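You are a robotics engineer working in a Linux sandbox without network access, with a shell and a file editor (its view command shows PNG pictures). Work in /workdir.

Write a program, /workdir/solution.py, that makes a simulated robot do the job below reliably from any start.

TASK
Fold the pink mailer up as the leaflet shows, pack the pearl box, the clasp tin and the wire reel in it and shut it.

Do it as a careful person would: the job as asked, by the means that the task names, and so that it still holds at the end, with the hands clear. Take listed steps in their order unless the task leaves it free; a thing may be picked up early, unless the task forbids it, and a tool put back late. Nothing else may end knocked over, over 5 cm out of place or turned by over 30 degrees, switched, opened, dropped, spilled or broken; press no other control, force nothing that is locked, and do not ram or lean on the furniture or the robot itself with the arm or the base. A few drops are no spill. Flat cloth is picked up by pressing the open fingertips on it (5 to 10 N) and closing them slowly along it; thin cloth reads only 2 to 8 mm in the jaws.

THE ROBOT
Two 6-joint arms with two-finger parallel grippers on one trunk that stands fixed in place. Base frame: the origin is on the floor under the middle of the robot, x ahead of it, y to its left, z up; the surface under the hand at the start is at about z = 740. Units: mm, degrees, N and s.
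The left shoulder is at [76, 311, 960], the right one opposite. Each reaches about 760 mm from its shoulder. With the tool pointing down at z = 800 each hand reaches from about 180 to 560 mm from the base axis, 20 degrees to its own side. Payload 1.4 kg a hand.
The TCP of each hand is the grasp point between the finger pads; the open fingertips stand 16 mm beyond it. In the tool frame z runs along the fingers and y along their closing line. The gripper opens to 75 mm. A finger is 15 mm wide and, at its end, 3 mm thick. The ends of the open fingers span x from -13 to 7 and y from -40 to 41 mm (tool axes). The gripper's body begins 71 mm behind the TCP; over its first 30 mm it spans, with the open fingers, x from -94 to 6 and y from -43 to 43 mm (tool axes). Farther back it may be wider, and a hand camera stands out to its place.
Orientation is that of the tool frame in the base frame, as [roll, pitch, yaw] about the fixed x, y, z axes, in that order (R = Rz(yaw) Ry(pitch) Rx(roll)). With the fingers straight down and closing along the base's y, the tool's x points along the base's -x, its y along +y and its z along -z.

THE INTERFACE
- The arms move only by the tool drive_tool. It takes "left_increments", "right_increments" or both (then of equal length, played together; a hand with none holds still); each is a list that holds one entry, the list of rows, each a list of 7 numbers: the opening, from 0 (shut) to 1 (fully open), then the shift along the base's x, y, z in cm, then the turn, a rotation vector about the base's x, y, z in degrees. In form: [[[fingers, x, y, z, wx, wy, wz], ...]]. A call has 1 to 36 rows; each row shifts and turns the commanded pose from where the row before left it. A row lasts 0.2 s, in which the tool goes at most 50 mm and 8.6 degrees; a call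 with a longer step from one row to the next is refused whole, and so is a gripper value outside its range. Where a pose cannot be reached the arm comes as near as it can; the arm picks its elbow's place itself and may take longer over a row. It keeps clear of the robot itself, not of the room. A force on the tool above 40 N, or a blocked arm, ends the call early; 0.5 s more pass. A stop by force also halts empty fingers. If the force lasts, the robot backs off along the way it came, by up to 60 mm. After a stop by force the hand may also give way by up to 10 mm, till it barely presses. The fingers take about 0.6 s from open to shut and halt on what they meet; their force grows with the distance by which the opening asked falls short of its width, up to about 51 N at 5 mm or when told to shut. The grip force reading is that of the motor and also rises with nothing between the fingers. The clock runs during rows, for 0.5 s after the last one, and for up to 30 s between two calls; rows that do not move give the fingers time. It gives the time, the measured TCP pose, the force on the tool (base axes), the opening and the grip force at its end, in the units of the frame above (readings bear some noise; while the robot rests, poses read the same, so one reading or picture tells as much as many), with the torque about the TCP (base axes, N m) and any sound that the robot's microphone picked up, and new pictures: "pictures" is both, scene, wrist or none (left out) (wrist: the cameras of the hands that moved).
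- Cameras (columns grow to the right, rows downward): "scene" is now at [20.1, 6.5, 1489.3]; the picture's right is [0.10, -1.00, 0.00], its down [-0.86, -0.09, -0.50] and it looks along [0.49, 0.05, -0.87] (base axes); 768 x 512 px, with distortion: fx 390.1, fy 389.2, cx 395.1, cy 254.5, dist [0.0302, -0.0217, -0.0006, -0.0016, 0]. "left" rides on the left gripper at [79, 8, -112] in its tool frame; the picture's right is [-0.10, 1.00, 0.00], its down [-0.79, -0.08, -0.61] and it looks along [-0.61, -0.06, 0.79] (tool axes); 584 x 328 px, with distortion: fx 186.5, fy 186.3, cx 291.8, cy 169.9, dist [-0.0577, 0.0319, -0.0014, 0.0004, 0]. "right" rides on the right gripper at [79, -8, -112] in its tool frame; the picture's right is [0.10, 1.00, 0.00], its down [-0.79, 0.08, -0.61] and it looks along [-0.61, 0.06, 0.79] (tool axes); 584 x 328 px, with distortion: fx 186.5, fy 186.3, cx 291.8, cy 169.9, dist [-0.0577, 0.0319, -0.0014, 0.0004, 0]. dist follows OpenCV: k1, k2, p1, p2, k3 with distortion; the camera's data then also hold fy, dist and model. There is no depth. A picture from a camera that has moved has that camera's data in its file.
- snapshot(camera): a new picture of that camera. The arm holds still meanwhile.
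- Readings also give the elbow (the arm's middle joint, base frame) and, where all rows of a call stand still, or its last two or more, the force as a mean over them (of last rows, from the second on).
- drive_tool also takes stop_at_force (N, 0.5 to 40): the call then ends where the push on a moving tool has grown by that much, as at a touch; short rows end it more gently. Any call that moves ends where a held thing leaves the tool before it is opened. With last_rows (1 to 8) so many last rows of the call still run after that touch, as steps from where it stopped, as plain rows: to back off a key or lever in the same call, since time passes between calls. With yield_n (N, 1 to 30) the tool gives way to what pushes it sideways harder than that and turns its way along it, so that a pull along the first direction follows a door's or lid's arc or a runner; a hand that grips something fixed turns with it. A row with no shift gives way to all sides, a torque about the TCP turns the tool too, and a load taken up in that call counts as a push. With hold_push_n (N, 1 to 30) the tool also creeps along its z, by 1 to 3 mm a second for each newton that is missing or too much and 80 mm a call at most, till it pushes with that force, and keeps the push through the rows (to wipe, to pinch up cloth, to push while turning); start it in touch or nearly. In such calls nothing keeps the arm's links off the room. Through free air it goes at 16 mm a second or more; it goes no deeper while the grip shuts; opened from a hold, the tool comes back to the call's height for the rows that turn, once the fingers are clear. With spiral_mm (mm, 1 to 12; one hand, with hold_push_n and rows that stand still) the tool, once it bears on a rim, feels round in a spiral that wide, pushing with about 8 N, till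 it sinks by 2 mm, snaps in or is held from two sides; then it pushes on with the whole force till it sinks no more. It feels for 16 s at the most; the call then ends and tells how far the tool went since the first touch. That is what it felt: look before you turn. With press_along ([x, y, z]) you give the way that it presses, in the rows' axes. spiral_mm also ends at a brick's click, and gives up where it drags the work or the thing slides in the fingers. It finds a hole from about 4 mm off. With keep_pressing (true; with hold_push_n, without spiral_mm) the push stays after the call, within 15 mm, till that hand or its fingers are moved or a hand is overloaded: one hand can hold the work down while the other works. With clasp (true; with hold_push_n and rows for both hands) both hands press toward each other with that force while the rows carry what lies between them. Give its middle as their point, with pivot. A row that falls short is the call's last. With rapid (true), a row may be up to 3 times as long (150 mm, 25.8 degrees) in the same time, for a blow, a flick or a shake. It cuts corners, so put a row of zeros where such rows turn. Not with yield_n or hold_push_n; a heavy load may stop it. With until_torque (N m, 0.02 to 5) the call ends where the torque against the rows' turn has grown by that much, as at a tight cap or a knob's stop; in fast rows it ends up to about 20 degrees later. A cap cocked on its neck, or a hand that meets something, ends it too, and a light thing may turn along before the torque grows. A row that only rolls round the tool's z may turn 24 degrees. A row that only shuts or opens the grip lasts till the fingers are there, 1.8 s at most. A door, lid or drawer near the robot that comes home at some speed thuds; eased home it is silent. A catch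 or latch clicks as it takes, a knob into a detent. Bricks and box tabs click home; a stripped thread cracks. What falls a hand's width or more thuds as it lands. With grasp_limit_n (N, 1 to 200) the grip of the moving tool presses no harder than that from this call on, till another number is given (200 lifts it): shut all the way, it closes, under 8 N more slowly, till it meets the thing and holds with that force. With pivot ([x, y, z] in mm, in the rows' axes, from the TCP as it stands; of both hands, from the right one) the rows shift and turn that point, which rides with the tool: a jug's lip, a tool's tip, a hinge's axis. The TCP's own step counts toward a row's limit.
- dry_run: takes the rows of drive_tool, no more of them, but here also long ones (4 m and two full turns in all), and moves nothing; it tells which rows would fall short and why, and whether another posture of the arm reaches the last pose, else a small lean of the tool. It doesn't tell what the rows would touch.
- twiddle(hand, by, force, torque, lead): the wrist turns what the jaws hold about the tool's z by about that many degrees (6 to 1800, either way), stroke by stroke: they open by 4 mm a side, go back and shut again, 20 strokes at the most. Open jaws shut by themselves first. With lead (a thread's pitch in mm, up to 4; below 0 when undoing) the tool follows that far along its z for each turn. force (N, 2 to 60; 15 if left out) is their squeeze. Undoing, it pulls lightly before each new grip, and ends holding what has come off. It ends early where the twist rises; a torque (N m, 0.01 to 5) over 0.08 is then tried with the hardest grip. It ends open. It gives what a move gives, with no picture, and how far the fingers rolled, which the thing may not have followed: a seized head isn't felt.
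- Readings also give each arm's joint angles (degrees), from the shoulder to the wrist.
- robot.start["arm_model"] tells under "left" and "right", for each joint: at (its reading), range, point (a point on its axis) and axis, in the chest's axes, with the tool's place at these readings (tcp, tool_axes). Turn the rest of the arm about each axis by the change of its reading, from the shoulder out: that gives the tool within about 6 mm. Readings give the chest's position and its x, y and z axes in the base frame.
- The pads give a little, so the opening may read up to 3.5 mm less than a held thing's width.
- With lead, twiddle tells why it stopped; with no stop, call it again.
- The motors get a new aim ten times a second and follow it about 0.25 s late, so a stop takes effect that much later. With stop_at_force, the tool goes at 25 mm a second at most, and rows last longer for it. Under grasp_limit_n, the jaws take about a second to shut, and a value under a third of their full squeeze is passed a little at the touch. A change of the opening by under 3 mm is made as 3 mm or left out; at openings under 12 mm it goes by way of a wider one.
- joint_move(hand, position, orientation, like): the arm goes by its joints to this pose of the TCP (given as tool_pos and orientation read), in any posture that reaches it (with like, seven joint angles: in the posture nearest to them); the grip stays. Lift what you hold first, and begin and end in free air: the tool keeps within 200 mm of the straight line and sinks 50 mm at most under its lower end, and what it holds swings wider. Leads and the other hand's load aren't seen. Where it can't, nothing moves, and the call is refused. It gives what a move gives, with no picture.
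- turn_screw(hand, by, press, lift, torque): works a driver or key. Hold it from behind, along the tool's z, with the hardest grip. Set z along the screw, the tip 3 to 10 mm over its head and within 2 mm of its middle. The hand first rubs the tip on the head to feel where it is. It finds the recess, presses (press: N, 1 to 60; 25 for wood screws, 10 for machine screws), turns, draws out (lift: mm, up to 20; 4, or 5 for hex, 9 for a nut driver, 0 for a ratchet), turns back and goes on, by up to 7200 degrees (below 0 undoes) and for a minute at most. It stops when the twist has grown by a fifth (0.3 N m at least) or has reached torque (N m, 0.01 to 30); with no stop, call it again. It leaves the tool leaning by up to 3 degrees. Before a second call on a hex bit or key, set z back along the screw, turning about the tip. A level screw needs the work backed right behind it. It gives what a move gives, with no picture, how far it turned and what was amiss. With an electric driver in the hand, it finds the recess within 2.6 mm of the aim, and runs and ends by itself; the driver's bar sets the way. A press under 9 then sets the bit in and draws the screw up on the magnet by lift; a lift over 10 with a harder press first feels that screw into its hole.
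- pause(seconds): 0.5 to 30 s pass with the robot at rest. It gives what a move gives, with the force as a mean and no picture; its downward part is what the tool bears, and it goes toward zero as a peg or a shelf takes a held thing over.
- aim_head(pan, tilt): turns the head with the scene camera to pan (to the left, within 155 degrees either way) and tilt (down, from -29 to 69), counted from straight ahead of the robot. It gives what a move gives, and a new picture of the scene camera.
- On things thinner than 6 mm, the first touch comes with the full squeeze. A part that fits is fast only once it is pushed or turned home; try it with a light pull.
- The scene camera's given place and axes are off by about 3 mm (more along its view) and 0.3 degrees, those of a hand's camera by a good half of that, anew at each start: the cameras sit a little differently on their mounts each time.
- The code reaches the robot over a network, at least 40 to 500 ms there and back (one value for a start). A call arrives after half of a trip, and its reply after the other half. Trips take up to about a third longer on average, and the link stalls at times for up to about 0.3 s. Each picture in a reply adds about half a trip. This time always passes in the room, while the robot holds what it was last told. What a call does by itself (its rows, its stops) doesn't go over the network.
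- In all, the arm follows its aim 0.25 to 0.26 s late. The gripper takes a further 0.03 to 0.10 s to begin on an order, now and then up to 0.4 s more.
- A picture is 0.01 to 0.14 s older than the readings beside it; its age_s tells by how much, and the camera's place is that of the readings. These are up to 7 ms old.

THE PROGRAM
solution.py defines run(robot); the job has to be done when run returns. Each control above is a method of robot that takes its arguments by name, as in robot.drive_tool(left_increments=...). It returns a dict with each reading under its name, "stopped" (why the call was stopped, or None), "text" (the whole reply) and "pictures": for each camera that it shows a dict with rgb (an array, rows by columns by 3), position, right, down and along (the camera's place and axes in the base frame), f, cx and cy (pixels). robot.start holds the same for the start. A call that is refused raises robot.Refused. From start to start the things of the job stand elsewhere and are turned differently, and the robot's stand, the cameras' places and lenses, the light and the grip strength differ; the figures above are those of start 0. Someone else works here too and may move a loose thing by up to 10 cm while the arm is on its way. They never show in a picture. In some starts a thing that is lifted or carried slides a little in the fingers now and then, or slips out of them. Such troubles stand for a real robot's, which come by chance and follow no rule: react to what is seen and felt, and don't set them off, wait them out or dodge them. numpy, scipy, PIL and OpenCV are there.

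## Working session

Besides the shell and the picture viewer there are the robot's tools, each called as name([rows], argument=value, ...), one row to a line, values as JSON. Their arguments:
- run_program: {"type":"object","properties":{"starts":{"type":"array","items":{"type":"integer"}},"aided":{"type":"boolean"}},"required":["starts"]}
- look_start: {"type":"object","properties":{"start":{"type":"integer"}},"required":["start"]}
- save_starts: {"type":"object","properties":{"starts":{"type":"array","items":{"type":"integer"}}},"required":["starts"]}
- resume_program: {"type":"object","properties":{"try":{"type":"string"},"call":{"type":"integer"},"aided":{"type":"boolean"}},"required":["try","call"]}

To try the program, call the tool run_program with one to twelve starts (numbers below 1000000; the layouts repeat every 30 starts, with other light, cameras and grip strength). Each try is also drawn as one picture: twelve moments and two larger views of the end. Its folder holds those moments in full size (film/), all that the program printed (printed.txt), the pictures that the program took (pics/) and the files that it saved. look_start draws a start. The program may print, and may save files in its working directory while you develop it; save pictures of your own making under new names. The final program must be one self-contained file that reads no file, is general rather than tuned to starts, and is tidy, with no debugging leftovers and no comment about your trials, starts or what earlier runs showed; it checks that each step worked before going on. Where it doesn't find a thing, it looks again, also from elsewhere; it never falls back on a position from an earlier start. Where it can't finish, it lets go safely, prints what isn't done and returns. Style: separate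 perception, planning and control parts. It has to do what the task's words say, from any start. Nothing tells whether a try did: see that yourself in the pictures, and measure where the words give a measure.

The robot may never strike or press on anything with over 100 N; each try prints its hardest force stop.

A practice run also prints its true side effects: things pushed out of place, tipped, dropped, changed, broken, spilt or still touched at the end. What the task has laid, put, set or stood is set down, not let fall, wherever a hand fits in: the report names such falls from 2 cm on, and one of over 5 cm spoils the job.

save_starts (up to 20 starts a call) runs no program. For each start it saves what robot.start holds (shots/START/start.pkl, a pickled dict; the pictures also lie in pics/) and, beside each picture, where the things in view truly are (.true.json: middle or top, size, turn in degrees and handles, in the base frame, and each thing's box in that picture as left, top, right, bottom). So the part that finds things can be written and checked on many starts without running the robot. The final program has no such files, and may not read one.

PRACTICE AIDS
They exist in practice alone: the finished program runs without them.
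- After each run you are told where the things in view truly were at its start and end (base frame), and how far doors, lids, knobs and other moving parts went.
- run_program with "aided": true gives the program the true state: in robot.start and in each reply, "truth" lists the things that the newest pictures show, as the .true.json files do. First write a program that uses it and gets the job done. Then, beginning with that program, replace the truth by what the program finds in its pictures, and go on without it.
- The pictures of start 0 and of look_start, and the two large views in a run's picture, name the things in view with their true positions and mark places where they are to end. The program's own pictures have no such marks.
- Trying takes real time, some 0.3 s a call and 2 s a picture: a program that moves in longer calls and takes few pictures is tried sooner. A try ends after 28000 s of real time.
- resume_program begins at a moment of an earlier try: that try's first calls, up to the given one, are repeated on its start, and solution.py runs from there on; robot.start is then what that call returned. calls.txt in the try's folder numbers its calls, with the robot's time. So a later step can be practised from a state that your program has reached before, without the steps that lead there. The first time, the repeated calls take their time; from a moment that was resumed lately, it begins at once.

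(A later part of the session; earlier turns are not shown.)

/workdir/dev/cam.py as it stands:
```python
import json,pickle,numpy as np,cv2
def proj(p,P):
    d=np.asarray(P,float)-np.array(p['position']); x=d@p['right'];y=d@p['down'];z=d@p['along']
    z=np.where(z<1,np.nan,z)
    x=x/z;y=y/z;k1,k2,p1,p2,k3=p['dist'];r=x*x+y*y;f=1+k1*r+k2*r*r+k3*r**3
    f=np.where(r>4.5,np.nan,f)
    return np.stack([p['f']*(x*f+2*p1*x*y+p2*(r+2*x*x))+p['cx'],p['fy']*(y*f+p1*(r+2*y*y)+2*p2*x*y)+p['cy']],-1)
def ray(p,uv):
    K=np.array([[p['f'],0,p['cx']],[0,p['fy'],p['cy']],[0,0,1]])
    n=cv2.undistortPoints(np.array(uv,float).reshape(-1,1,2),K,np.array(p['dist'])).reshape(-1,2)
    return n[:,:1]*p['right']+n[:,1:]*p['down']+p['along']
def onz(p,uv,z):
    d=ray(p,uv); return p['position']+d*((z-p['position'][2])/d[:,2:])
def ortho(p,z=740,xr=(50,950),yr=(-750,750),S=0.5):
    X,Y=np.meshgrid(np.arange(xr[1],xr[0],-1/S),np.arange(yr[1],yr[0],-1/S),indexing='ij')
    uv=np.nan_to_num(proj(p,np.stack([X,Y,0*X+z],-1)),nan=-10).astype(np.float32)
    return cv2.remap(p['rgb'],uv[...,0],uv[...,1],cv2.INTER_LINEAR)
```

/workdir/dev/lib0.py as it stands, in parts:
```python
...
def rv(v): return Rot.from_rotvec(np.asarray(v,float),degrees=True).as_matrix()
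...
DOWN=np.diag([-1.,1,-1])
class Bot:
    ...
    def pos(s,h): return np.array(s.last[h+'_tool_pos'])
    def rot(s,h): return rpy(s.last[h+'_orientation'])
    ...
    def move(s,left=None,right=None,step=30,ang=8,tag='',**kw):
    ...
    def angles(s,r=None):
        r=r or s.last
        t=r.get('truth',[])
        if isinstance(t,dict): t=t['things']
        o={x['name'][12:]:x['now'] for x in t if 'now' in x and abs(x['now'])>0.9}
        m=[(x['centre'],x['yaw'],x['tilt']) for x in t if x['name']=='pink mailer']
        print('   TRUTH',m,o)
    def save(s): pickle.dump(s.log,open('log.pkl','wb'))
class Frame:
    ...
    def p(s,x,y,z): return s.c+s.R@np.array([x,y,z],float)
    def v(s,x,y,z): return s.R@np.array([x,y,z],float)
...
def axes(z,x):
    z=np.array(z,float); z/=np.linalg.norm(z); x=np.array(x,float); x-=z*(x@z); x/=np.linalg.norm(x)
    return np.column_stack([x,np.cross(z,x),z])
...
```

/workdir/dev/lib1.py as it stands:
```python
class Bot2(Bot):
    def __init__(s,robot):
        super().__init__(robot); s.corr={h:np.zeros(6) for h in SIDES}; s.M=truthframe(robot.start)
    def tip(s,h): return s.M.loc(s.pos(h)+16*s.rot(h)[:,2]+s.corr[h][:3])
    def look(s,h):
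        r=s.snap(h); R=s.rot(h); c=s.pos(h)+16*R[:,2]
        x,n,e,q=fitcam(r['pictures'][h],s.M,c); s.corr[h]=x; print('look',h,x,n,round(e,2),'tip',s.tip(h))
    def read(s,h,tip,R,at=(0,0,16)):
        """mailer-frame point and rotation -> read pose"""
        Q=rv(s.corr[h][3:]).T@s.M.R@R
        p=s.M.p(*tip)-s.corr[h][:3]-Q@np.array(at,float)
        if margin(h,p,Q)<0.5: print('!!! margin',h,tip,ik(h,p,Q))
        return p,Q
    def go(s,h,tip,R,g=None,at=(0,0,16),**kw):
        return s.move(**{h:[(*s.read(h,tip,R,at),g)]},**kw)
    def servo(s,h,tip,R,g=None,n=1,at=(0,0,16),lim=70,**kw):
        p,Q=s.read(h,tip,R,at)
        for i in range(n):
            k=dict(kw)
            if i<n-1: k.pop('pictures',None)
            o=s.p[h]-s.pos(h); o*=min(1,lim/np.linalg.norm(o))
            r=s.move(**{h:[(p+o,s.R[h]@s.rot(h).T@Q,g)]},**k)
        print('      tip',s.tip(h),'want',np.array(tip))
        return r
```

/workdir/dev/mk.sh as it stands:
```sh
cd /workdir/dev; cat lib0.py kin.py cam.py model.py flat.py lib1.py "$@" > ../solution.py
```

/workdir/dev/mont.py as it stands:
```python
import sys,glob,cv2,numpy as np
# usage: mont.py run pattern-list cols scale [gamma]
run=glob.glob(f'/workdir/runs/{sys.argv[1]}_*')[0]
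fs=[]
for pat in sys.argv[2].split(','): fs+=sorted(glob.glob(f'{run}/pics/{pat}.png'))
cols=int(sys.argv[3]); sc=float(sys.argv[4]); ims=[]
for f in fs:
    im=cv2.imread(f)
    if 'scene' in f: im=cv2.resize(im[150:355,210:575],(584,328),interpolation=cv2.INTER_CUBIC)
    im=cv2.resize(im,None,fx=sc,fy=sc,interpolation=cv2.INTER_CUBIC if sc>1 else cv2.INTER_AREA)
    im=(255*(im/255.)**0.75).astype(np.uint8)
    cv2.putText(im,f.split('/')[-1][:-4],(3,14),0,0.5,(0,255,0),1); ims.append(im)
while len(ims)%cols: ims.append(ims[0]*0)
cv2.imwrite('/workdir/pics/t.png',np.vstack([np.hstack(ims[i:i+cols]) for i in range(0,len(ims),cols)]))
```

```bash
cd /workdir; head -62 runs/010_start6/printed.txt | cut -c1-150; python3 dev/mont.py 010 '01[02468]_right,02[0]_right' 3 0.9
```

```text
 t=2.0 left cmd [350. 330. 900.] err [-2.6 -0.2  0.3] rerr [0.2 0.3 0.3] F [-1.7 -0.3 -0.8] gap 0.0 stop None
 t=2.0 right cmd [ 350. -200.  900.] err [-2.3  0.9  1. ] rerr [-0.4 -0.   0. ] F [-0.9 -0.5 -0.2] gap 0.0 stop None
 t=5.0 left cmd [415.8 199.5 784.1] err [ 1.1 -0.3 -0.5] rerr [ 0.2 -0.4  0.4] F [-4.9  0.8  0.6] gap 0.0 stop None
look left [ 7.1 -2.4 -0.2 -2.1 -2.3 -3.9] 69 0.2 tip [-57.9 -26.5  29.3]
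 t=8.3 right cmd [278.4  79.9 792.5] err [-1.2 -3.6  1.5] rerr [-0.3  0.4 -0.1] F [ 0.4 -4.1  2.1] gap 0.0 stop None
look right [-4.2 -5.6 -4.1  0.3  1.5 -1.4] 176 0.24 tip [  69.6 -154.8   37.2]
 t=10.6 left cmd [405.8 201.9 729.3] err [ 7.6 -2.7 29.1] rerr [-0.8 -0.7  0.8] F [ 3.1  1.2 12.5] gap 0.0 stop None
 t=12.4 right cmd [292.3  84.6 741.4] err [-1.8 -1.7  2.4] rerr [-0.3  0.2  0. ] F [ 0.  -1.7  1.6] gap 0.0 stop None
 t=13.7 right cmd [316.1  84.8 739.1] err [-1.6 -1.5  2.8] rerr [-0.2  0.1 -0.2] F [-0.2 -1.7  0.8] gap 0.0 stop None
 t=14.5 right cmd [315.9  84.5 738.6] err [-0.9  0.2  3.6] rerr [-0.  -0.2 -0. ] F [-0.6 -1.7  2.1] gap 0.0 stop None
      tip [  58.2 -117.3  -14.2] want [  60 -118  -15]
   TRUTH [([442.0, 131.0, 741.0], -94.0, 0)] {}
a5 t=15.6 right cmd [316.9  82.8 745. ] err [-1.1 -0.3 -2.9] rerr [-0.2 -0.   0.1] F [ 0.5  0.5 -1.1] gap 0.0 stop None
      tip [  60.5 -116.5  -14.4] want [  60.  -116.3   -7.8]
   TRUTH [([442.0, 131.0, 741.0], -94.0, 0)] {}
a10 t=16.9 right cmd [317.7  83.1 756.8] err [-3.  -1.3 -6.7] rerr [-0.4  0.7  0.5] F [-0.6  1.9 -1.4] gap 0.0 stop None
      tip [  61.2 -117.7   -6.5] want [  60.  -115.6   -2.6]
   TRUTH [([442.0, 131.0, 741.0], -94.0, 0)] {'front wall': 3.9}
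a15 t=17.9 right cmd [320.8  84.2 765.7] err [ -7.2  -2.8 -11.8] rerr [-0.7  1.7  0.7] F [-1.9 -3.1 -0.7] gap 0.0 stop None
      tip [  61.7 -118.8   -2.7] want [  60.  -114.5    2.5]
   TRUTH [([442.0, 131.0, 741.0], -94.0, 0)] {'front wall': 5.6}
a20 t=19.4 right cmd [326.6  85.5 775.7] err [-11.9  -4.4 -14.8] rerr [-1.   2.8  0.8] F [ 0.4  4.6 -5.3] gap 0.0 stop None
      tip [  62.  -117.7    4.3] want [  60.  -112.9    7.5]
   TRUTH [([442.0, 131.0, 742.0], -94.0, 0)] {'front wall': 9.9}
a25 t=20.7 right cmd [333.3  86.9 783.6] err [-16.8  -7.1 -21.6] rerr [-1.8  4.   0.8] F [-1.4 -2.1 -3.4] gap 0.0 stop None
      tip [  63.3 -115.8    5.3] want [  60.  -110.9   12.4]
   TRUTH [([443.0, 130.0, 742.0], -93.0, 0)] {'front wall': 10.9}
a30 t=22.0 right cmd [340.6  89.5 795. ] err [-20.7 -11.7 -28.1] rerr [-3.3  5.   1.3] F [-3.1 -4.2 -3.3] gap 0.0 stop None
      tip [  65.1 -112.2   10.3] want [  60.  -108.5   17. ]
   TRUTH [([445.0, 130.0, 743.0], -92.0, 1)] {'front wall': 13.8}
a35 t=23.3 right cmd [347.3  93.9 806. ] err [-23.7 -17.  -33.3] rerr [-4.7  5.8  1.1] F [-3.9 -3.  -4.2] gap 0.0 stop None
      tip [  65.8 -108.4   16.1] want [  60.  -105.6   21.4]
   TRUTH [([446.0, 131.0, 744.0], -92.0, 1)] {'left outer wall': 1.3, 'front wall': 17.8, 'left back ear': 1.2}
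a40 t=24.6 right cmd [353.4  99.  815.3] err [-23.7 -23.6 -36.4] rerr [-6.4  6.3  1. ] F [-3.6 -2.3 -2.7] gap 0.0 stop None
      tip [  66.9 -102.1   22.3] want [  60.  -102.5   25.6]
   TRUTH [([449.0, 131.0, 743.0], -90.0, 1)] {'left outer wall': 1.4, 'front wall': 24.1, 'left back ear': 1.3}
a45 t=25.9 right cmd [357.  105.3 822.2] err [-23.2 -29.2 -35. ] rerr [-7.9  6.1  1. ] F [-2.   1.7 -5.5] gap 0.0 stop None
      tip [ 65.9 -98.   30.8] want [ 60.  -98.9  29.4]
   TRUTH [([449.0, 132.0, 743.0], -90.0, 1)] {'left outer wall': 1.4, 'front wall': 31.6, 'left back ear': 1.3}
a50 t=26.9 right cmd [360.4 110.7 824.4] err [-23.6 -34.3 -35.5] rerr [-9.2  5.9  0.7] F [-3.7 -4.8 -2.8] gap 0.0 stop None
      tip [ 65.4 -95.   32.5] want [ 60.  -95.1  33. ]
   TRUTH [([450.0, 132.0, 743.0], -90.0, 1)] {'left outer wall': 1.4, 'front wall': 34.8, 'left back ear': 1.2}
a60 t=28.3 right cmd [369.3 115.2 830.9] err [-21.4 -31.3 -32.5] rerr [-8.8  5.3  0.5] F [-3.3  2.3 -1.3] gap 0.0 stop None
      tip [ 56.8 -84.4  42.1] want [ 60.  -86.5  39. ]
   TRUTH [([455.0, 134.0, 742.0], -87.0, 0)] {'front wall': 43.2, 'left back ear': 1.2}
a50 t=29.6 right cmd [358.5 112.7 821.9] err [-12.6 -25.7 -24.9] rerr [-6.8  4.2  0. ] F [-1.9 -0.8 -2. ] gap 0.0 stop None
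      tip [ 53.5 -86.5  40.8] want [ 60.  -95.1  33. ]
   TRUTH [([456.0, 135.0, 741.0], -87.0, 0)] {'front wall': 41.9, 'left back ear': 1.2}
a40 t=31.3 right cmd [342.4 107.7 806.9] err [-0.2 -3.5 -6. ] rerr [-0.8  0.5  0.2] F [ 1.3  2.1 -1.6] gap 0.0 stop None
      tip [ 35.6 -91.   45.4] want [  60.  -102.5   25.6]
   TRUTH [([456.0, 135.0, 741.0], -87.0, 0)] {'front wall': 18.6, 'left back ear': 1.2, 'left lid wing': 1.1}
a30 t=33.6 right cmd [324.   85.9 779.4] err [0.8 1.2 3.6] rerr [ 0.4 -0.3  0. ] F [-1.1 -3.4  1.3] gap 0.0 stop None
      tip [  55.  -107.6   26.8] want [  60.  -108.5   17. ]
   TRUTH [([456.0, 135.0, 741.0], -87.0, 0)] {'front wall': 18.6, 'left back ear': 1.2}
a20 t=35.2 right cmd [318.5  81.5 760.4] err [1.4 0.2 3.8] rerr [ 0.1 -0.2 -0.2] F [-0.4 -0.1  1.7] gap 0.0 stop None
      tip [  61.1 -112.3    7.7] want [  60.  -112.9    7.5]
   TRUTH [([456.0, 135.0, 741.0], -87.0, 0)] {'front wall': 18.6, 'left back ear': 1.2}
a40 t=36.9 right cmd [328.4  81.8 778.2] err [-1.5 -1.4 -3.7] rerr [-0.4 -0.  -0.1] F [-0.5 -0.4 -1.4] gap 0.0 stop None
      tip [  61.9 -105.2   18. ] want [  60.  -102.5   25.6]
   TRUTH [([456.0, 135.0, 741.0], -87.0, 0)] {'front wall': 18.6, 'left back ear': 1.2}
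a60 t=38.8 right cmd [347.2  82.2 799.1] err [-3.  -1.2 -2.8] rerr [-0.4 -0.1 -0.1] F [ 0.   0.3 -0.4] gap 0.0 stop None
      tip [ 60.  -88.   39.9] want [ 60.  -86.5  39. ]
```

View /workdir/pics/t.png

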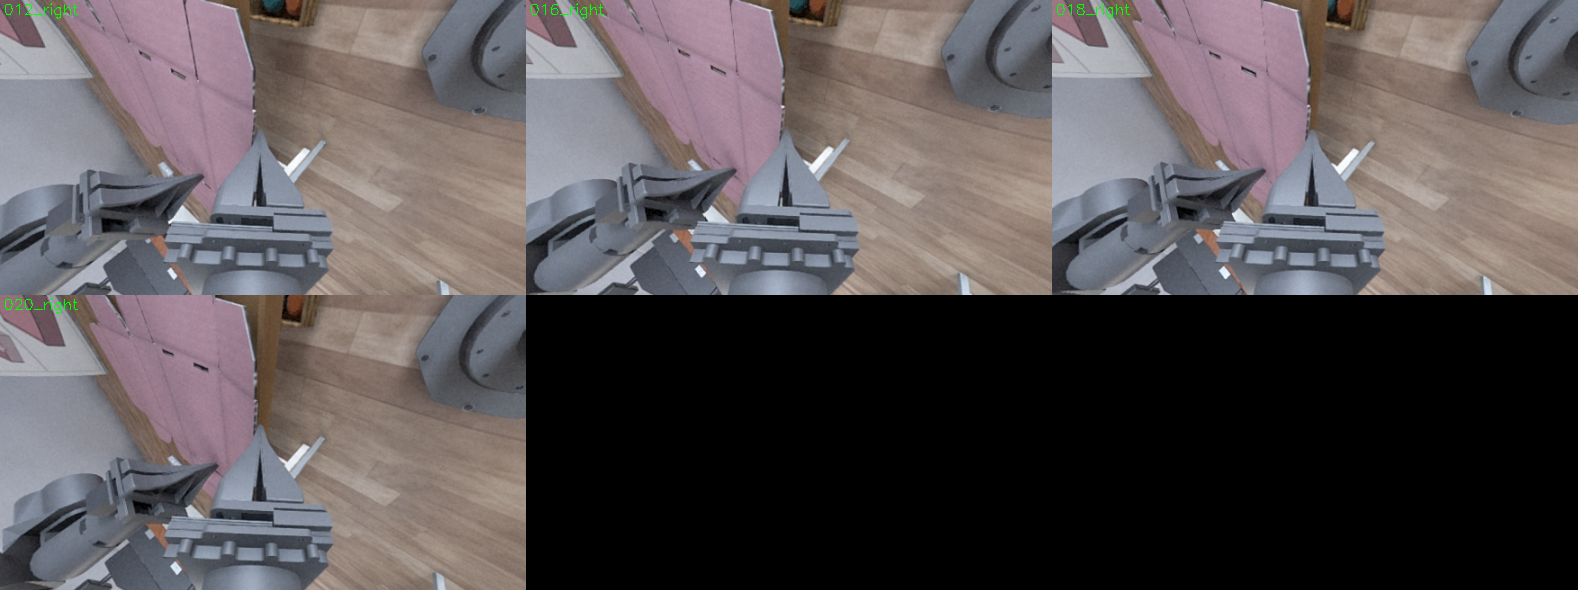

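```bash
cd /workdir; cat > dev/e5.py <<'E'
def run(robot):
    b=Bot2(robot)
    try:
        R0=axes((0,0,-1),(1,0,0))
        T=lambda a: rv([a,0,0])@R0   # a>0: fingers point to +y
        b.move(left=[((330,380,930),DOWN,0)],right=[((350,-200,900),DOWN,1)])
        h='right'
        b.go(h,(50,-86,25),T(3.5)); b.look(h)
        b.servo(h,(50,-86,10),T(3.5),n=2); b.look(h)
        b.servo(h,(50,-86,6),T(3.5),n=1)
        b.move(right=[(b.p[h]+[0,0,-28],None)],step=6); b.look(h)
        b.move(right=[(None,None,0)]*6,grasp_limit_n=6,pictures='wrist'); b.angles(); print(b.last['right_gripper_force'])
        R=b.rot(h); side=np.sign((b.M.R.T@R[:,1])[1])
        for k in range(8):
            R=b.rot(h); piv=b.pos(h)+R@[3,side*b.last['right_finger_gap']/2,16]
            Q=rv(b.M.v(-5,0,0))
            b.move(right=[(b.p[h]+piv+Q@(b.pos(h)-piv)-b.pos(h),Q@b.R[h])],ang=2,pictures='wrist'); b.angles(); print(b.last['right_gripper_force'])
    finally: b.save()
E
sh dev/mk.sh e5.py
```

```text
(no output)
```

run_program(starts=[8], aided=true)

```text
start 8: the program ran to its end; ended at 30 s after 18 calls; force stops 0; side effects: mailer front is still touched; picture: runs/011_start8/film.png
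truly, at the start (base frame, mm): pink mailer middle [394.0, -21.0, 741.0], turned -88.0 degrees; pearl box middle [666.0, 266.0, 748.0], turned 91.0 degrees; pink mailer inside top [398.0, -21.0, 743.0], turned -88.0 degrees; clasp tin middle [423.0, 296.0, 748.0], turned 148.0 degrees; wire reel middle [491.0, -398.0, 748.0], turned 29.0 degrees; pink mailer right wall top middle [400.0, -186.0, 741.0], turned to 0.0 degrees (shut 90.0, open 0.0); pink mailer right outer wall middle [399.0, -151.0, 741.0], turned to -0.0 degrees (shut 90.0, open 0.0); pink mailer right front ear middle [312.0, -144.0, 741.0], turned to -0.0 degrees (shut 90.0, open 0.0); pink mailer right inner wall middle [402.0, -220.0, 741.0], turned to 0.0 degrees (shut 90.0, open 0.0); pink mailer left front ear middle [303.0, 95.0, 741.0], turned to -0.0 degrees (shut 90.0, open 0.0); pink mailer left outer wall middle [389.0, 109.0, 741.0], turned to -0.0 degrees (shut 90.0, open 0.0); pink mailer left wall top middle [387.0, 144.0, 741.0], turned to 0.0 degrees (shut 90.0, open 0.0); pink mailer right back ear middle [485.0, -138.0, 741.0], turned to 0.0 degrees (shut 90.0, open 0.0); pink mailer left inner wall middle [386.0, 178.0, 741.0], turned to 0.0 degrees (shut 90.0, open 0.0); pink mailer front wall middle [306.0, -25.0, 741.0], turned to 0.0 degrees (shut 90.0, open 0.0); pink mailer left back ear middle [476.0, 102.0, 741.0], turned to 0.0 degrees (shut 90.0, open 0.0)
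truly, at the end (base frame, mm): pink mailer middle [384.0, -21.0, 742.0], turned -90.0 degrees; pearl box middle [666.0, 266.0, 748.0], turned 91.0 degrees; pink mailer inside top [388.0, -21.0, 743.0], turned -90.0 degrees; clasp tin middle [423.0, 296.0, 748.0], turned 148.0 degrees; wire reel middle [491.0, -398.0, 748.0], turned 29.0 degrees; pink mailer front wall middle [296.0, -22.0, 743.0], turned to 2.9 degrees (shut 90.0, open 0.0); pink mailer right front ear middle [298.0, -142.0, 743.0], turned to 0.0 degrees (shut 90.0, open 0.0); pink mailer right outer wall middle [385.0, -151.0, 742.0], turned to 0.0 degrees (shut 90.0, open 0.0); pink mailer right wall top middle [385.0, -186.0, 742.0], turned to -0.0 degrees (shut 90.0, open 0.0); pink mailer back wall middle [472.0, -21.0, 742.0], turned to -0.4 degrees (shut 90.0, open 0.0); pink mailer right back ear middle [471.0, -141.0, 742.0], turned to 0.0 degrees (shut 90.0, open 0.0); pink mailer right inner wall middle [385.0, -221.0, 742.0], turned to -0.0 degrees (shut 90.0, open 0.0); pink mailer left front ear middle [297.0, 98.0, 743.0], turned to 0.0 degrees (shut 90.0, open 0.0); pink mailer left outer wall middle [383.0, 109.0, 742.0], turned to 0.0 degrees (shut 90.0, open 0.0); pink mailer left wall top middle [383.0, 143.0, 742.0], turned to -0.0 degrees (shut 90.0, open 0.0); pink mailer left back ear middle [470.0, 99.0, 742.0], turned to -0.0 degrees (shut 90.0, open 0.0)
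truly, parts that move: pink mailer right wall top turns from 90 (shut) to 0 (open) degrees: 0 at the start, 0 to 0 on the way, -0 at the end; pink mailer right outer wall turns from 90 (shut) to 0 (open) degrees: -0 at the start, -0 to -0 on the way, 0 at the end; pink mailer right front ear turns from 90 (shut) to 0 (open) degrees: -0 at the start, -0 to -0 on the way, 0 at the end; pink mailer right inner wall turns from 90 (shut) to 0 (open) degrees: 0 at the start, 0 to 0 on the way, -0 at the end; pink mailer left front ear turns from 90 (shut) to 0 (open) degrees: -0 at the start, -0 to -0 on the way, 0 at the end; pink mailer left outer wall turns from 90 (shut) to 0 (open) degrees: -0 at the start, -0 to -0 on the way, 0 at the end; pink mailer left wall top turns from 90 (shut) to 0 (open) degrees: 0 at the start, 0 to 0 on the way, -0 at the end; pink mailer right back ear turns from 90 (shut) to 0 (open) degrees: 0 at the start, 0 to 0 on the way, 0 at the end
75.0 stop None
look right [ 3.8 -9.2 -3.5 -2.3  2.   0.3] 123 0.46 tip [ 58.2 -80.3  23. ]
 t=6.8 right cmd [302.3 -66.5 767.9] err [-0.8 -1.   0.4] rerr [-0.3  0.5 -0.2] F [ 1.3  0.7 -0.8] gap 75.0 stop None
 t=7.8 right cmd [305.2 -64.4 769. ] err [-0.2 -1.  -0.4] rerr [-0.2  0.2 -0.2] F [ 1.9  3.2 -1.4] gap 75.0 stop None
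      tip [ 50.  -85.3   9.2] want [ 50 -86  10]
look right [  5.8 -14.7   0.6  -3.7   2.3   1.3] 103 0.39 tip [ 55.5 -83.5  13.3]
 t=9.1 right cmd [302.5 -59.3 761.7] err [ 3.2 -0.   2.6] rerr [-0.1 -0.2 -0.1] F [ 1.2 -0.7  0. ] gap 75.0 stop None
      tip [ 49.1 -82.5   9. ] want [ 50 -86   6]
 t=10.8 right cmd [302.5 -59.3 733.7] err [ 2.3  0.8 27.5] rerr [-0.5 -0.2  0.1] F [-1.9 -2.7 19. ] gap 75.0 stop None
look right [  7.  -15.7   1.2  -3.7   1.9   1.2] 91 0.38 tip [ 49.4 -82.3   6.5]
 t=17.9 right cmd [302.5 -59.3 733.7] err [-3.2 -0.6 25.9] rerr [-1.4  1.1 -0.2] F [-3.5  0.6 19.5] gap 58.5 stop None
   TRUTH [([393.0, -21.0, 742.0], -88.0, 0)] {}
5.6
 t=19.2 right cmd [303.8 -59.3 736.3] err [-3.7 -0.7 24.3] rerr [-2.1 -0.4  0. ] F [-5.6 -0.6 14.9] gap 58.5 stop None
   TRUTH [([393.0, -21.0, 741.0], -88.0, 0)] {'front wall': 3.2}
5.9
 t=20.6 right cmd [305.3 -59.2 738.8] err [-2.8 -1.  23.8] rerr [-1.7 -0.7  0.2] F [-5.2 -0.9 14.2] gap 58.5 stop None
   TRUTH [([393.0, -21.0, 741.0], -88.0, 0)] {'front wall': 7.7}
6.0
 t=22.0 right cmd [306.9 -59.1 741.2] err [-2.1 -1.4 23.9] rerr [-1.4 -0.5  0.2] F [-4.  -1.4 12.6] gap 58.5 stop None
   TRUTH [([394.0, -21.0, 741.0], -88.0, 0)] {'front wall': 13.0}
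5.8
 t=23.5 right cmd [308.8 -59.1 743.5] err [-1.7 -1.5 23.4] rerr [-1.4 -0.2  0.5] F [-0.8 -0.2  8.7] gap 58.5 stop None
   TRUTH [([394.0, -22.0, 741.0], -88.0, 0)] {'front wall': 18.1}
5.9
 t=24.9 right cmd [310.8 -59.  745.5] err [-1.8 -2.2 23. ] rerr [-1.5 -0.2  0.6] F [-4.9 -1.8 10.6] gap 58.7 stop None
   TRUTH [([394.0, -22.0, 741.0], -88.0, 0)] {'front wall': 22.6}
5.8
 t=26.4 right cmd [313.1 -58.9 747.4] err [ 0.  -1.6 18.4] rerr [-1.   0.1 -0.4] F [-3.2 -2.8  7.9] gap 37.8 stop None
   TRUTH [([390.0, -21.0, 742.0], -89.0, 0)] {'front wall': 3.9}
0.0
 t=28.6 right cmd [315.1 -58.9 748.2] err [0.2 0.2 8.9] rerr [-0.7  0.1  0.2] F [-4.2 -1.4  4.8] gap 0.0 stop None
   TRUTH [([384.0, -21.0, 742.0], -90.0, 0)] {'front wall': 2.9}
44.3
 t=29.9 right cmd [316.3 -58.8 747.5] err [ 0.9 -1.4  8.7] rerr [-0.5 -0.1 -0.2] F [-1.3 -0.9  1.8] gap 0.0 stop None
   TRUTH [([384.0, -21.0, 742.0], -90.0, 0)] {'front wall': 2.9}
44.0
```

```bash
cd /workdir; ls; ls dev runs; cat dev/lib0.py; cat dev/kin.py
```

```text
dev
geo0.py
ortho0.py
pics
runs
shots
solution.py
start0
dev:
cam.py
e1.py
e2.py
e3.py
e4.py
e5.py
flat.py
kin.py
lib0.py
lib1.py
mk.sh
model.py
mont.py
t1.py
t2.py
t3.py
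t4.py
t5.py

runs:
003_start8
004_start8
005_start8
006_start8
007_start8
008_start6
009_start8
010_start6
011_start8
import numpy as np, pickle, json, cv2
from scipy.spatial.transform import Rotation as Rot
np.set_printoptions(precision=1, suppress=True, linewidth=200)
SIDES=('left','right')
def rpy(o): return Rot.from_euler('xyz',o,degrees=True).as_matrix()
def rv(v): return Rot.from_rotvec(np.asarray(v,float),degrees=True).as_matrix()
def rvec(R): return Rot.from_matrix(R).as_rotvec(degrees=True)
DOWN=np.diag([-1.,1,-1])
class Bot:
    def __init__(s,robot):
        s.r=robot; s.last=robot.start; s.log=[]
        s.p={h:np.array(s.last[h+'_tool_pos']) for h in SIDES}
        s.R={h:rpy(s.last[h+'_orientation']) for h in SIDES}
        s.g={h:min(1,s.last[h+'_finger_gap']/75) for h in SIDES}
    def pos(s,h): return np.array(s.last[h+'_tool_pos'])
    def rot(s,h): return rpy(s.last[h+'_orientation'])
    def note(s,r,tag=''):
        s.last=r
        s.log.append(dict(tag=tag,r={k:v for k,v in r.items()},p={h:s.p[h].copy() for h in SIDES},R={h:s.R[h].copy() for h in SIDES}))
    def show(s,h,tag=''):
        r=s.last
        print(f"{tag} t={r['time_s']} {h} cmd {s.p[h]} err {s.pos(h)-s.p[h]} rerr {rvec(s.rot(h)@s.R[h].T)} F {np.array(r[h+'_force'])} gap {r[h+'_finger_gap']} stop {r['stopped']}")
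    def rows(s,h,way,step,ang):
        p,R,g=s.p[h],s.R[h],s.g[h]; out=[]
        for w in way:
            q=p if w[0] is None else np.array(w[0],float); Q=R if w[1] is None else w[1]; g=g if len(w)<3 or w[2] is None else w[2]
            d=q-p; a=rvec(Q@R.T); n=int(max(1,np.ceil(np.linalg.norm(d)/step),np.ceil(np.linalg.norm(a)/ang)))
            out+=[[g,*(d/n/10),*(a/n)]]*n; p,R=q,Q
        return out,p,R,g
    def move(s,left=None,right=None,step=30,ang=8,tag='',**kw):
        P={h:s.rows(h,w,step,ang) for h,w in (('left',left),('right',right)) if w is not None}
        n=max(len(v[0]) for v in P.values())
        for h,v in P.items():
            v[0].extend([[v[3],0,0,0,0,0,0]]*(n-len(v[0]))); s.p[h],s.R[h],s.g[h]=v[1:]
        for i in range(0,n,36):
            k=dict(kw)
            if i+36<n: k.pop('pictures',None)
            r=s.r.drive_tool(**{h+'_increments':[[list(map(float,x)) for x in v[0][i:i+36]]] for h,v in P.items()},**k)
            s.note(r,tag)
            if r['stopped']: break
        for h in P: s.show(h,tag)
        return r
    def snap(s,c,tag=''):
        r=s.r.snapshot(camera=c); s.log.append(dict(tag=tag,r=dict(r))); return r
    def angles(s,r=None):
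        r=r or s.last
        t=r.get('truth',[])
        if isinstance(t,dict): t=t['things']
        o={x['name'][12:]:x['now'] for x in t if 'now' in x and abs(x['now'])>0.9}
        m=[(x['centre'],x['yaw'],x['tilt']) for x in t if x['name']=='pink mailer']
        print('   TRUTH',m,o)
    def save(s): pickle.dump(s.log,open('log.pkl','wb'))
class Frame:
    def __init__(s,c,yaw):
        s.c=np.array([c[0],c[1],740.]); s.R=rv([0,0,yaw])
    def p(s,x,y,z): return s.c+s.R@np.array([x,y,z],float)
    def v(s,x,y,z): return s.R@np.array([x,y,z],float)
    def loc(s,p): return s.R.T@(np.array(p)-s.c)
def truthframe(r):
    t=r['truth']
    if isinstance(t,dict): t=t['things']
    m=[x for x in t if x['name']=='pink mailer'][0]
    return Frame(m['centre'],m['yaw'])
def axes(z,x):
    z=np.array(z,float); z/=np.linalg.norm(z); x=np.array(x,float); x-=z*(x@z); x/=np.linalg.norm(x)
    return np.column_stack([x,np.cross(z,x),z])
def tcp(tip,R): return np.array(tip)-R[:,2]*16
import numpy as np
from scipy.spatial.transform import Rotation as Rot
def _r(ax,a):
    return Rot.from_rotvec(np.array(ax,float)*a,degrees=True).as_matrix()
LO=np.array([-148,-88,2,-88,2,-118.]);HI=np.array([173,118,175,88,178,118.])
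def fk(h,q):
    """q: 6 joint angles. returns tcp, R, points"""
    s=1 if h=='right' else -1
    B=np.array([60,-300*s,960.]); R=_r([0,0,1],s*q[0]); S=B+R@[20,0,0]
    R=R@_r([0,1,0],q[1]); E=S+R@[0,0,264]
    R=R@_r([0,1,0],q[2]); W=E+R@[-60,0,245]
    R=R@_r([0,1,0],q[3]); P=W+R@[0,0,74]
    R=R@_r([1,0,0],s*(q[4]-90))@_r([0,0,1],s*q[5])
    return P+R@[44.2,0,166.2],R,(S,E,W,P)
def ik(h,p,R):
    s=1 if h=='right' else -1
    B=np.array([60,-300*s,960.]); d=R[:,2]; P=np.array(p)-R@[44.2,0,166.2]-B
    a=np.degrees(np.arctan2(P[1],P[0])); R1=_r([0,0,1],a); P=R1.T@P-[20,0,0]; dl=R1.T@d
    pit=np.degrees(np.arctan2(dl[0],dl[2]))%360; q5=-np.degrees(np.arcsin(dl[1]))
    W=P-74*np.array([np.sin(np.radians(pit)),0,np.cos(np.radians(pit))]); D=np.linalg.norm(W); L=np.hypot(60,245)
    c=(D*D-264**2-L*L)/(2*264*L)
    if abs(c)>1: return None
    e=np.arccos(c); q2=np.degrees(np.arctan2(W[0],W[2])-np.arctan2(L*np.sin(e),264+L*np.cos(e))); q3=np.degrees(e+np.arctan2(60,245))
    Q=(R1@_r([0,1,0],pit)@_r([1,0,0],q5)).T@R
    return np.array([s*a,q2,q3,pit-q2-q3,90+s*q5,s*np.degrees(np.arctan2(Q[1,0],Q[0,0]))])
def margin(h,p,R):
    q=ik(h,p,R)
    return -99 if q is None else min((q-LO).min(),(HI-q).min(),q[2]-25)
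```

```bash
cd /workdir; cat dev/model.py dev/cam.py dev/flat.py dev/lib1.py dev/e5.py dev/mk.sh dev/mont.py
```

```text
import numpy as np, cv2
from scipy.spatial.transform import Rotation as Rot
def _mirror(p): return p+[(-x,y) for x,y in p[::-1]]
def _panels():
    notch=[(11.5*np.sin(a),-119.5+11.5*np.cos(a)) for a in np.linspace(0.2,np.pi/2,4)]
    corner=[(63+20*np.cos(a),266+20*np.sin(a)) for a in np.linspace(0,np.pi/2,5)]
    P={'base':(None,None,None,_mirror([(98.2,-56.5),(98.2,56.5)])),
       'front':('base',(0,-56.5),(-1,0),_mirror(notch+[(95,-119.5),(95,-56.5)])),
       'back':('base',(0,56.5),(1,0),_mirror([(95,56.5),(95,119.5)])),
       'lid':('back',(0,119.5),(1,0),_mirror([(87,119.5),(87,229)])),
       'tuck':('lid',(0,229),(1,0),_mirror([(83,229)]+corner))}
    side={'front_ear':('front',95,[(95,-118),(124,-118),(147,-104),(147,-62),(143,-58.5),(95,-58.5)]),
          'back_ear':('back',95,[(95,58.5),(143,58.5),(147,62),(147,104),(124,118),(95,118)]),
          'outer':('base',98.2,[(98.2,-57.5),(161.2,-57.5),(161.2,57.5),(98.2,57.5)]),
          'top':('outer',161.2,[(161.2,-57.5),(168.1,-54),(168.1,54),(161.2,57.5)]),
          'inner':('top',168.1,[(168.1,-54),(230,-52),(230,52),(168.1,54)]),
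          'wing':('lid',87,[(87,122),(100,126),(114,136),(127,152),(137,173),(138,207),(87,224)])}
    for s,t in ((1,'R'),(-1,'L')):
        for n,(par,x,poly) in side.items():
            P[n+t]=(par+t if par in side else par,(s*x,0),(0,-s),[(s*a,b) for a,b in poly[::s]])
    return {n:(a,b,c,np.array(d,float)) for n,(a,b,c,d) in P.items()}
PANELS=_panels()
def frames(pose,ang):
    """pose=(R,t) of mid-plane of base; returns dict name->(R,t)"""
    F={}
    for n,(par,pt,ax,_) in PANELS.items():
        if par is None: F[n]=pose; continue
        R,t=F[par]; Q=Rot.from_rotvec(np.radians(ang.get(n,0))*np.array([*ax,0.])).as_matrix(); p=np.array([*pt,0.])
        F[n]=(R@Q,t+R@(p-Q@p))
    return F
import json,pickle,numpy as np,cv2
def proj(p,P):
    d=np.asarray(P,float)-np.array(p['position']); x=d@p['right'];y=d@p['down'];z=d@p['along']
    z=np.where(z<1,np.nan,z)
    x=x/z;y=y/z;k1,k2,p1,p2,k3=p['dist'];r=x*x+y*y;f=1+k1*r+k2*r*r+k3*r**3
    f=np.where(r>4.5,np.nan,f)
    return np.stack([p['f']*(x*f+2*p1*x*y+p2*(r+2*x*x))+p['cx'],p['fy']*(y*f+p1*(r+2*y*y)+2*p2*x*y)+p['cy']],-1)
def ray(p,uv):
    K=np.array([[p['f'],0,p['cx']],[0,p['fy'],p['cy']],[0,0,1]])
    n=cv2.undistortPoints(np.array(uv,float).reshape(-1,1,2),K,np.array(p['dist'])).reshape(-1,2)
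    return n[:,:1]*p['right']+n[:,1:]*p['down']+p['along']
def onz(p,uv,z):
    d=ray(p,uv); return p['position']+d*((z-p['position'][2])/d[:,2:])
def ortho(p,z=740,xr=(50,950),yr=(-750,750),S=0.5):
    X,Y=np.meshgrid(np.arange(xr[1],xr[0],-1/S),np.arange(yr[1],yr[0],-1/S),indexing='ij')
    uv=np.nan_to_num(proj(p,np.stack([X,Y,0*X+z],-1)),nan=-10).astype(np.float32)
    return cv2.remap(p['rgb'],uv[...,0],uv[...,1],cv2.INTER_LINEAR)
from scipy.optimize import least_squares
from scipy.ndimage import map_coordinates
def mag(im):
    f=np.log(im.astype(np.float32)+4); return f[...,0]+f[...,2]-2*f[...,1]
def outline(step=4):
    pts=[];nr=[]
    for n,(_,_,_,P) in PANELS.items():
        for a,b in zip(P,np.roll(P,-1,0)):
            L=np.linalg.norm(b-a); k=max(1,int(L/step)); t=(b-a)/L; o=np.array([t[1],-t[0]])
            for s in (np.arange(k)+.5)/k:
                p=a+(b-a)*s
                if not any(cv2.pointPolygonTest(Q[3].astype(np.float32),tuple(map(float,p+o*d)),False)>0 for Q in PANELS.values() for d in (2,4)): pts.append(p);nr.append(o)
    return np.array(pts),np.array(nr)
OP,ON=outline()
def moved(p,x,c):
    Q=rv(x[3:]); q=dict(p)
    for k in ('right','down','along'): q[k]=Q@p[k]
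    q['position']=c+Q@(p['position']-c)+x[:3]; return q
def fitcam(p,M,c,draw=None):
    P=M.c+np.c_[OP,np.full(len(OP),3.)]@M.R.T; N=np.c_[ON,0*ON[:,0]]@M.R.T
    im=cv2.GaussianBlur(p['rgb'].astype(np.float32),(0,0),0.6); g=mag(cv2.GaussianBlur(p['rgb'].astype(np.float32),(0,0),1.2)); x=np.zeros(6)
    for rng in (25,15,8,4,3,3):
        q=moved(p,x,c); u=proj(q,P); n=proj(q,P+N*.5)-u; T=proj(q,P+np.cross(N,[0,0,1])*.5)-u
        T/=np.linalg.norm(T,axis=1)[:,None]; n=np.c_[T[:,1],-T[:,0]]*np.sign(n[:,0]*T[:,1]-n[:,1]*T[:,0])[:,None]
        ok=np.nonzero((u[:,0]>5)&(u[:,0]<g.shape[1]-5)&(u[:,1]>5)&(u[:,1]<g.shape[0]-5))[0]
        s=np.arange(-rng-5,rng+5.01,.5); U=u[ok,None]+n[ok,None]*s[None,:,None]
        G=map_coordinates(g,[U[...,1],U[...,0]],order=1,mode='nearest')
        C=np.stack([map_coordinates(im[...,k],[U[...,1],U[...,0]],order=1,mode='nearest') for k in range(3)],-1)
        I=[];D=[]
        for j in range(len(ok)):
            cr=np.nonzero((G[j,9:-10]>0.2)&(G[j,10:-9]<=0.2))[0]+9
            if not len(cr): continue
            k=cr[np.argmin(abs(s[cr]))]
            a=C[j,k-9:k-5].mean(0);b=C[j,k+6:k+10].mean(0)
            if b[0]<1.2*b[2] or G[j,k-9:k-5].mean()<0.28: continue
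            w=((C[j,k-6:k+7]-b)@(a-b))/((a-b)@(a-b)); d=np.abs(C[j,k-6:k+7]-a).sum(1)/np.abs(a-b).sum()
            e=np.nonzero(d>0.5)[0]
            if not len(e) or e[0]==0: continue
            e=e[0]; I.append(ok[j]); D.append(s[k-6+e-1]+.5*(0.5-d[e-1])/(d[e]-d[e-1]))
        I=np.array(I);Y=u[I]+n[I]*np.array(D)[:,None]
        f=lambda x: np.r_[np.nan_to_num(((proj(moved(p,x,c),P[I])-Y)*n[I]).sum(1)),x/[10,10,10,5,5,5]]
        x=least_squares(f,x,loss='cauchy',f_scale=max(.5,rng/8)).x
    r=f(x)[:-6]
    return x,len(I),np.median(abs(r)),moved(p,x,c)
class Bot2(Bot):
    def __init__(s,robot):
        super().__init__(robot); s.corr={h:np.zeros(6) for h in SIDES}; s.M=truthframe(robot.start)
    def tip(s,h): return s.M.loc(s.pos(h)+16*s.rot(h)[:,2]+s.corr[h][:3])
    def look(s,h):
        r=s.snap(h); R=s.rot(h); c=s.pos(h)+16*R[:,2]
        x,n,e,q=fitcam(r['pictures'][h],s.M,c); s.corr[h]=x; print('look',h,x,n,round(e,2),'tip',s.tip(h))
    def read(s,h,tip,R,at=(0,0,16)):
        """mailer-frame point and rotation -> read pose"""
        Q=rv(s.corr[h][3:]).T@s.M.R@R
        p=s.M.p(*tip)-s.corr[h][:3]-Q@np.array(at,float)
        if margin(h,p,Q)<0.5: print('!!! margin',h,tip,ik(h,p,Q))
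        return p,Q
    def go(s,h,tip,R,g=None,at=(0,0,16),**kw):
        return s.move(**{h:[(*s.read(h,tip,R,at),g)]},**kw)
    def servo(s,h,tip,R,g=None,n=1,at=(0,0,16),lim=70,**kw):
        p,Q=s.read(h,tip,R,at)
        for i in range(n):
            k=dict(kw)
            if i<n-1: k.pop('pictures',None)
            o=s.p[h]-s.pos(h); o*=min(1,lim/np.linalg.norm(o))
            r=s.move(**{h:[(p+o,s.R[h]@s.rot(h).T@Q,g)]},**k)
        print('      tip',s.tip(h),'want',np.array(tip))
        return r
def run(robot):
    b=Bot2(robot)
    try:
        R0=axes((0,0,-1),(1,0,0))
        T=lambda a: rv([a,0,0])@R0   # a>0: fingers point to +y
        b.move(left=[((330,380,930),DOWN,0)],right=[((350,-200,900),DOWN,1)])
        h='right'
        b.go(h,(50,-86,25),T(3.5)); b.look(h)
        b.servo(h,(50,-86,10),T(3.5),n=2); b.look(h)
        b.servo(h,(50,-86,6),T(3.5),n=1)
        b.move(right=[(b.p[h]+[0,0,-28],None)],step=6); b.look(h)
        b.move(right=[(None,None,0)]*6,grasp_limit_n=6,pictures='wrist'); b.angles(); print(b.last['right_gripper_force'])
        R=b.rot(h); side=np.sign((b.M.R.T@R[:,1])[1])
        for k in range(8):
            R=b.rot(h); piv=b.pos(h)+R@[3,side*b.last['right_finger_gap']/2,16]
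            Q=rv(b.M.v(-5,0,0))
            b.move(right=[(b.p[h]+piv+Q@(b.pos(h)-piv)-b.pos(h),Q@b.R[h])],ang=2,pictures='wrist'); b.angles(); print(b.last['right_gripper_force'])
    finally: b.save()
cd /workdir/dev; cat lib0.py kin.py cam.py model.py flat.py lib1.py "$@" > ../solution.py
import sys,glob,cv2,numpy as np
# usage: mont.py run pattern-list cols scale [gamma]
run=glob.glob(f'/workdir/runs/{sys.argv[1]}_*')[0]
fs=[]
for pat in sys.argv[2].split(','): fs+=sorted(glob.glob(f'{run}/pics/{pat}.png'))
cols=int(sys.argv[3]); sc=float(sys.argv[4]); ims=[]
for f in fs:
    im=cv2.imread(f)
    if 'scene' in f: im=cv2.resize(im[150:355,210:575],(584,328),interpolation=cv2.INTER_CUBIC)
    im=cv2.resize(im,None,fx=sc,fy=sc,interpolation=cv2.INTER_CUBIC if sc>1 else cv2.INTER_AREA)
    im=(255*(im/255.)**0.75).astype(np.uint8)
    cv2.putText(im,f.split('/')[-1][:-4],(3,14),0,0.5,(0,255,0),1); ims.append(im)
while len(ims)%cols: ims.append(ims[0]*0)
cv2.imwrite('/workdir/pics/t.png',np.vstack([np.hstack(ims[i:i+cols]) for i in range(0,len(ims),cols)]))
```

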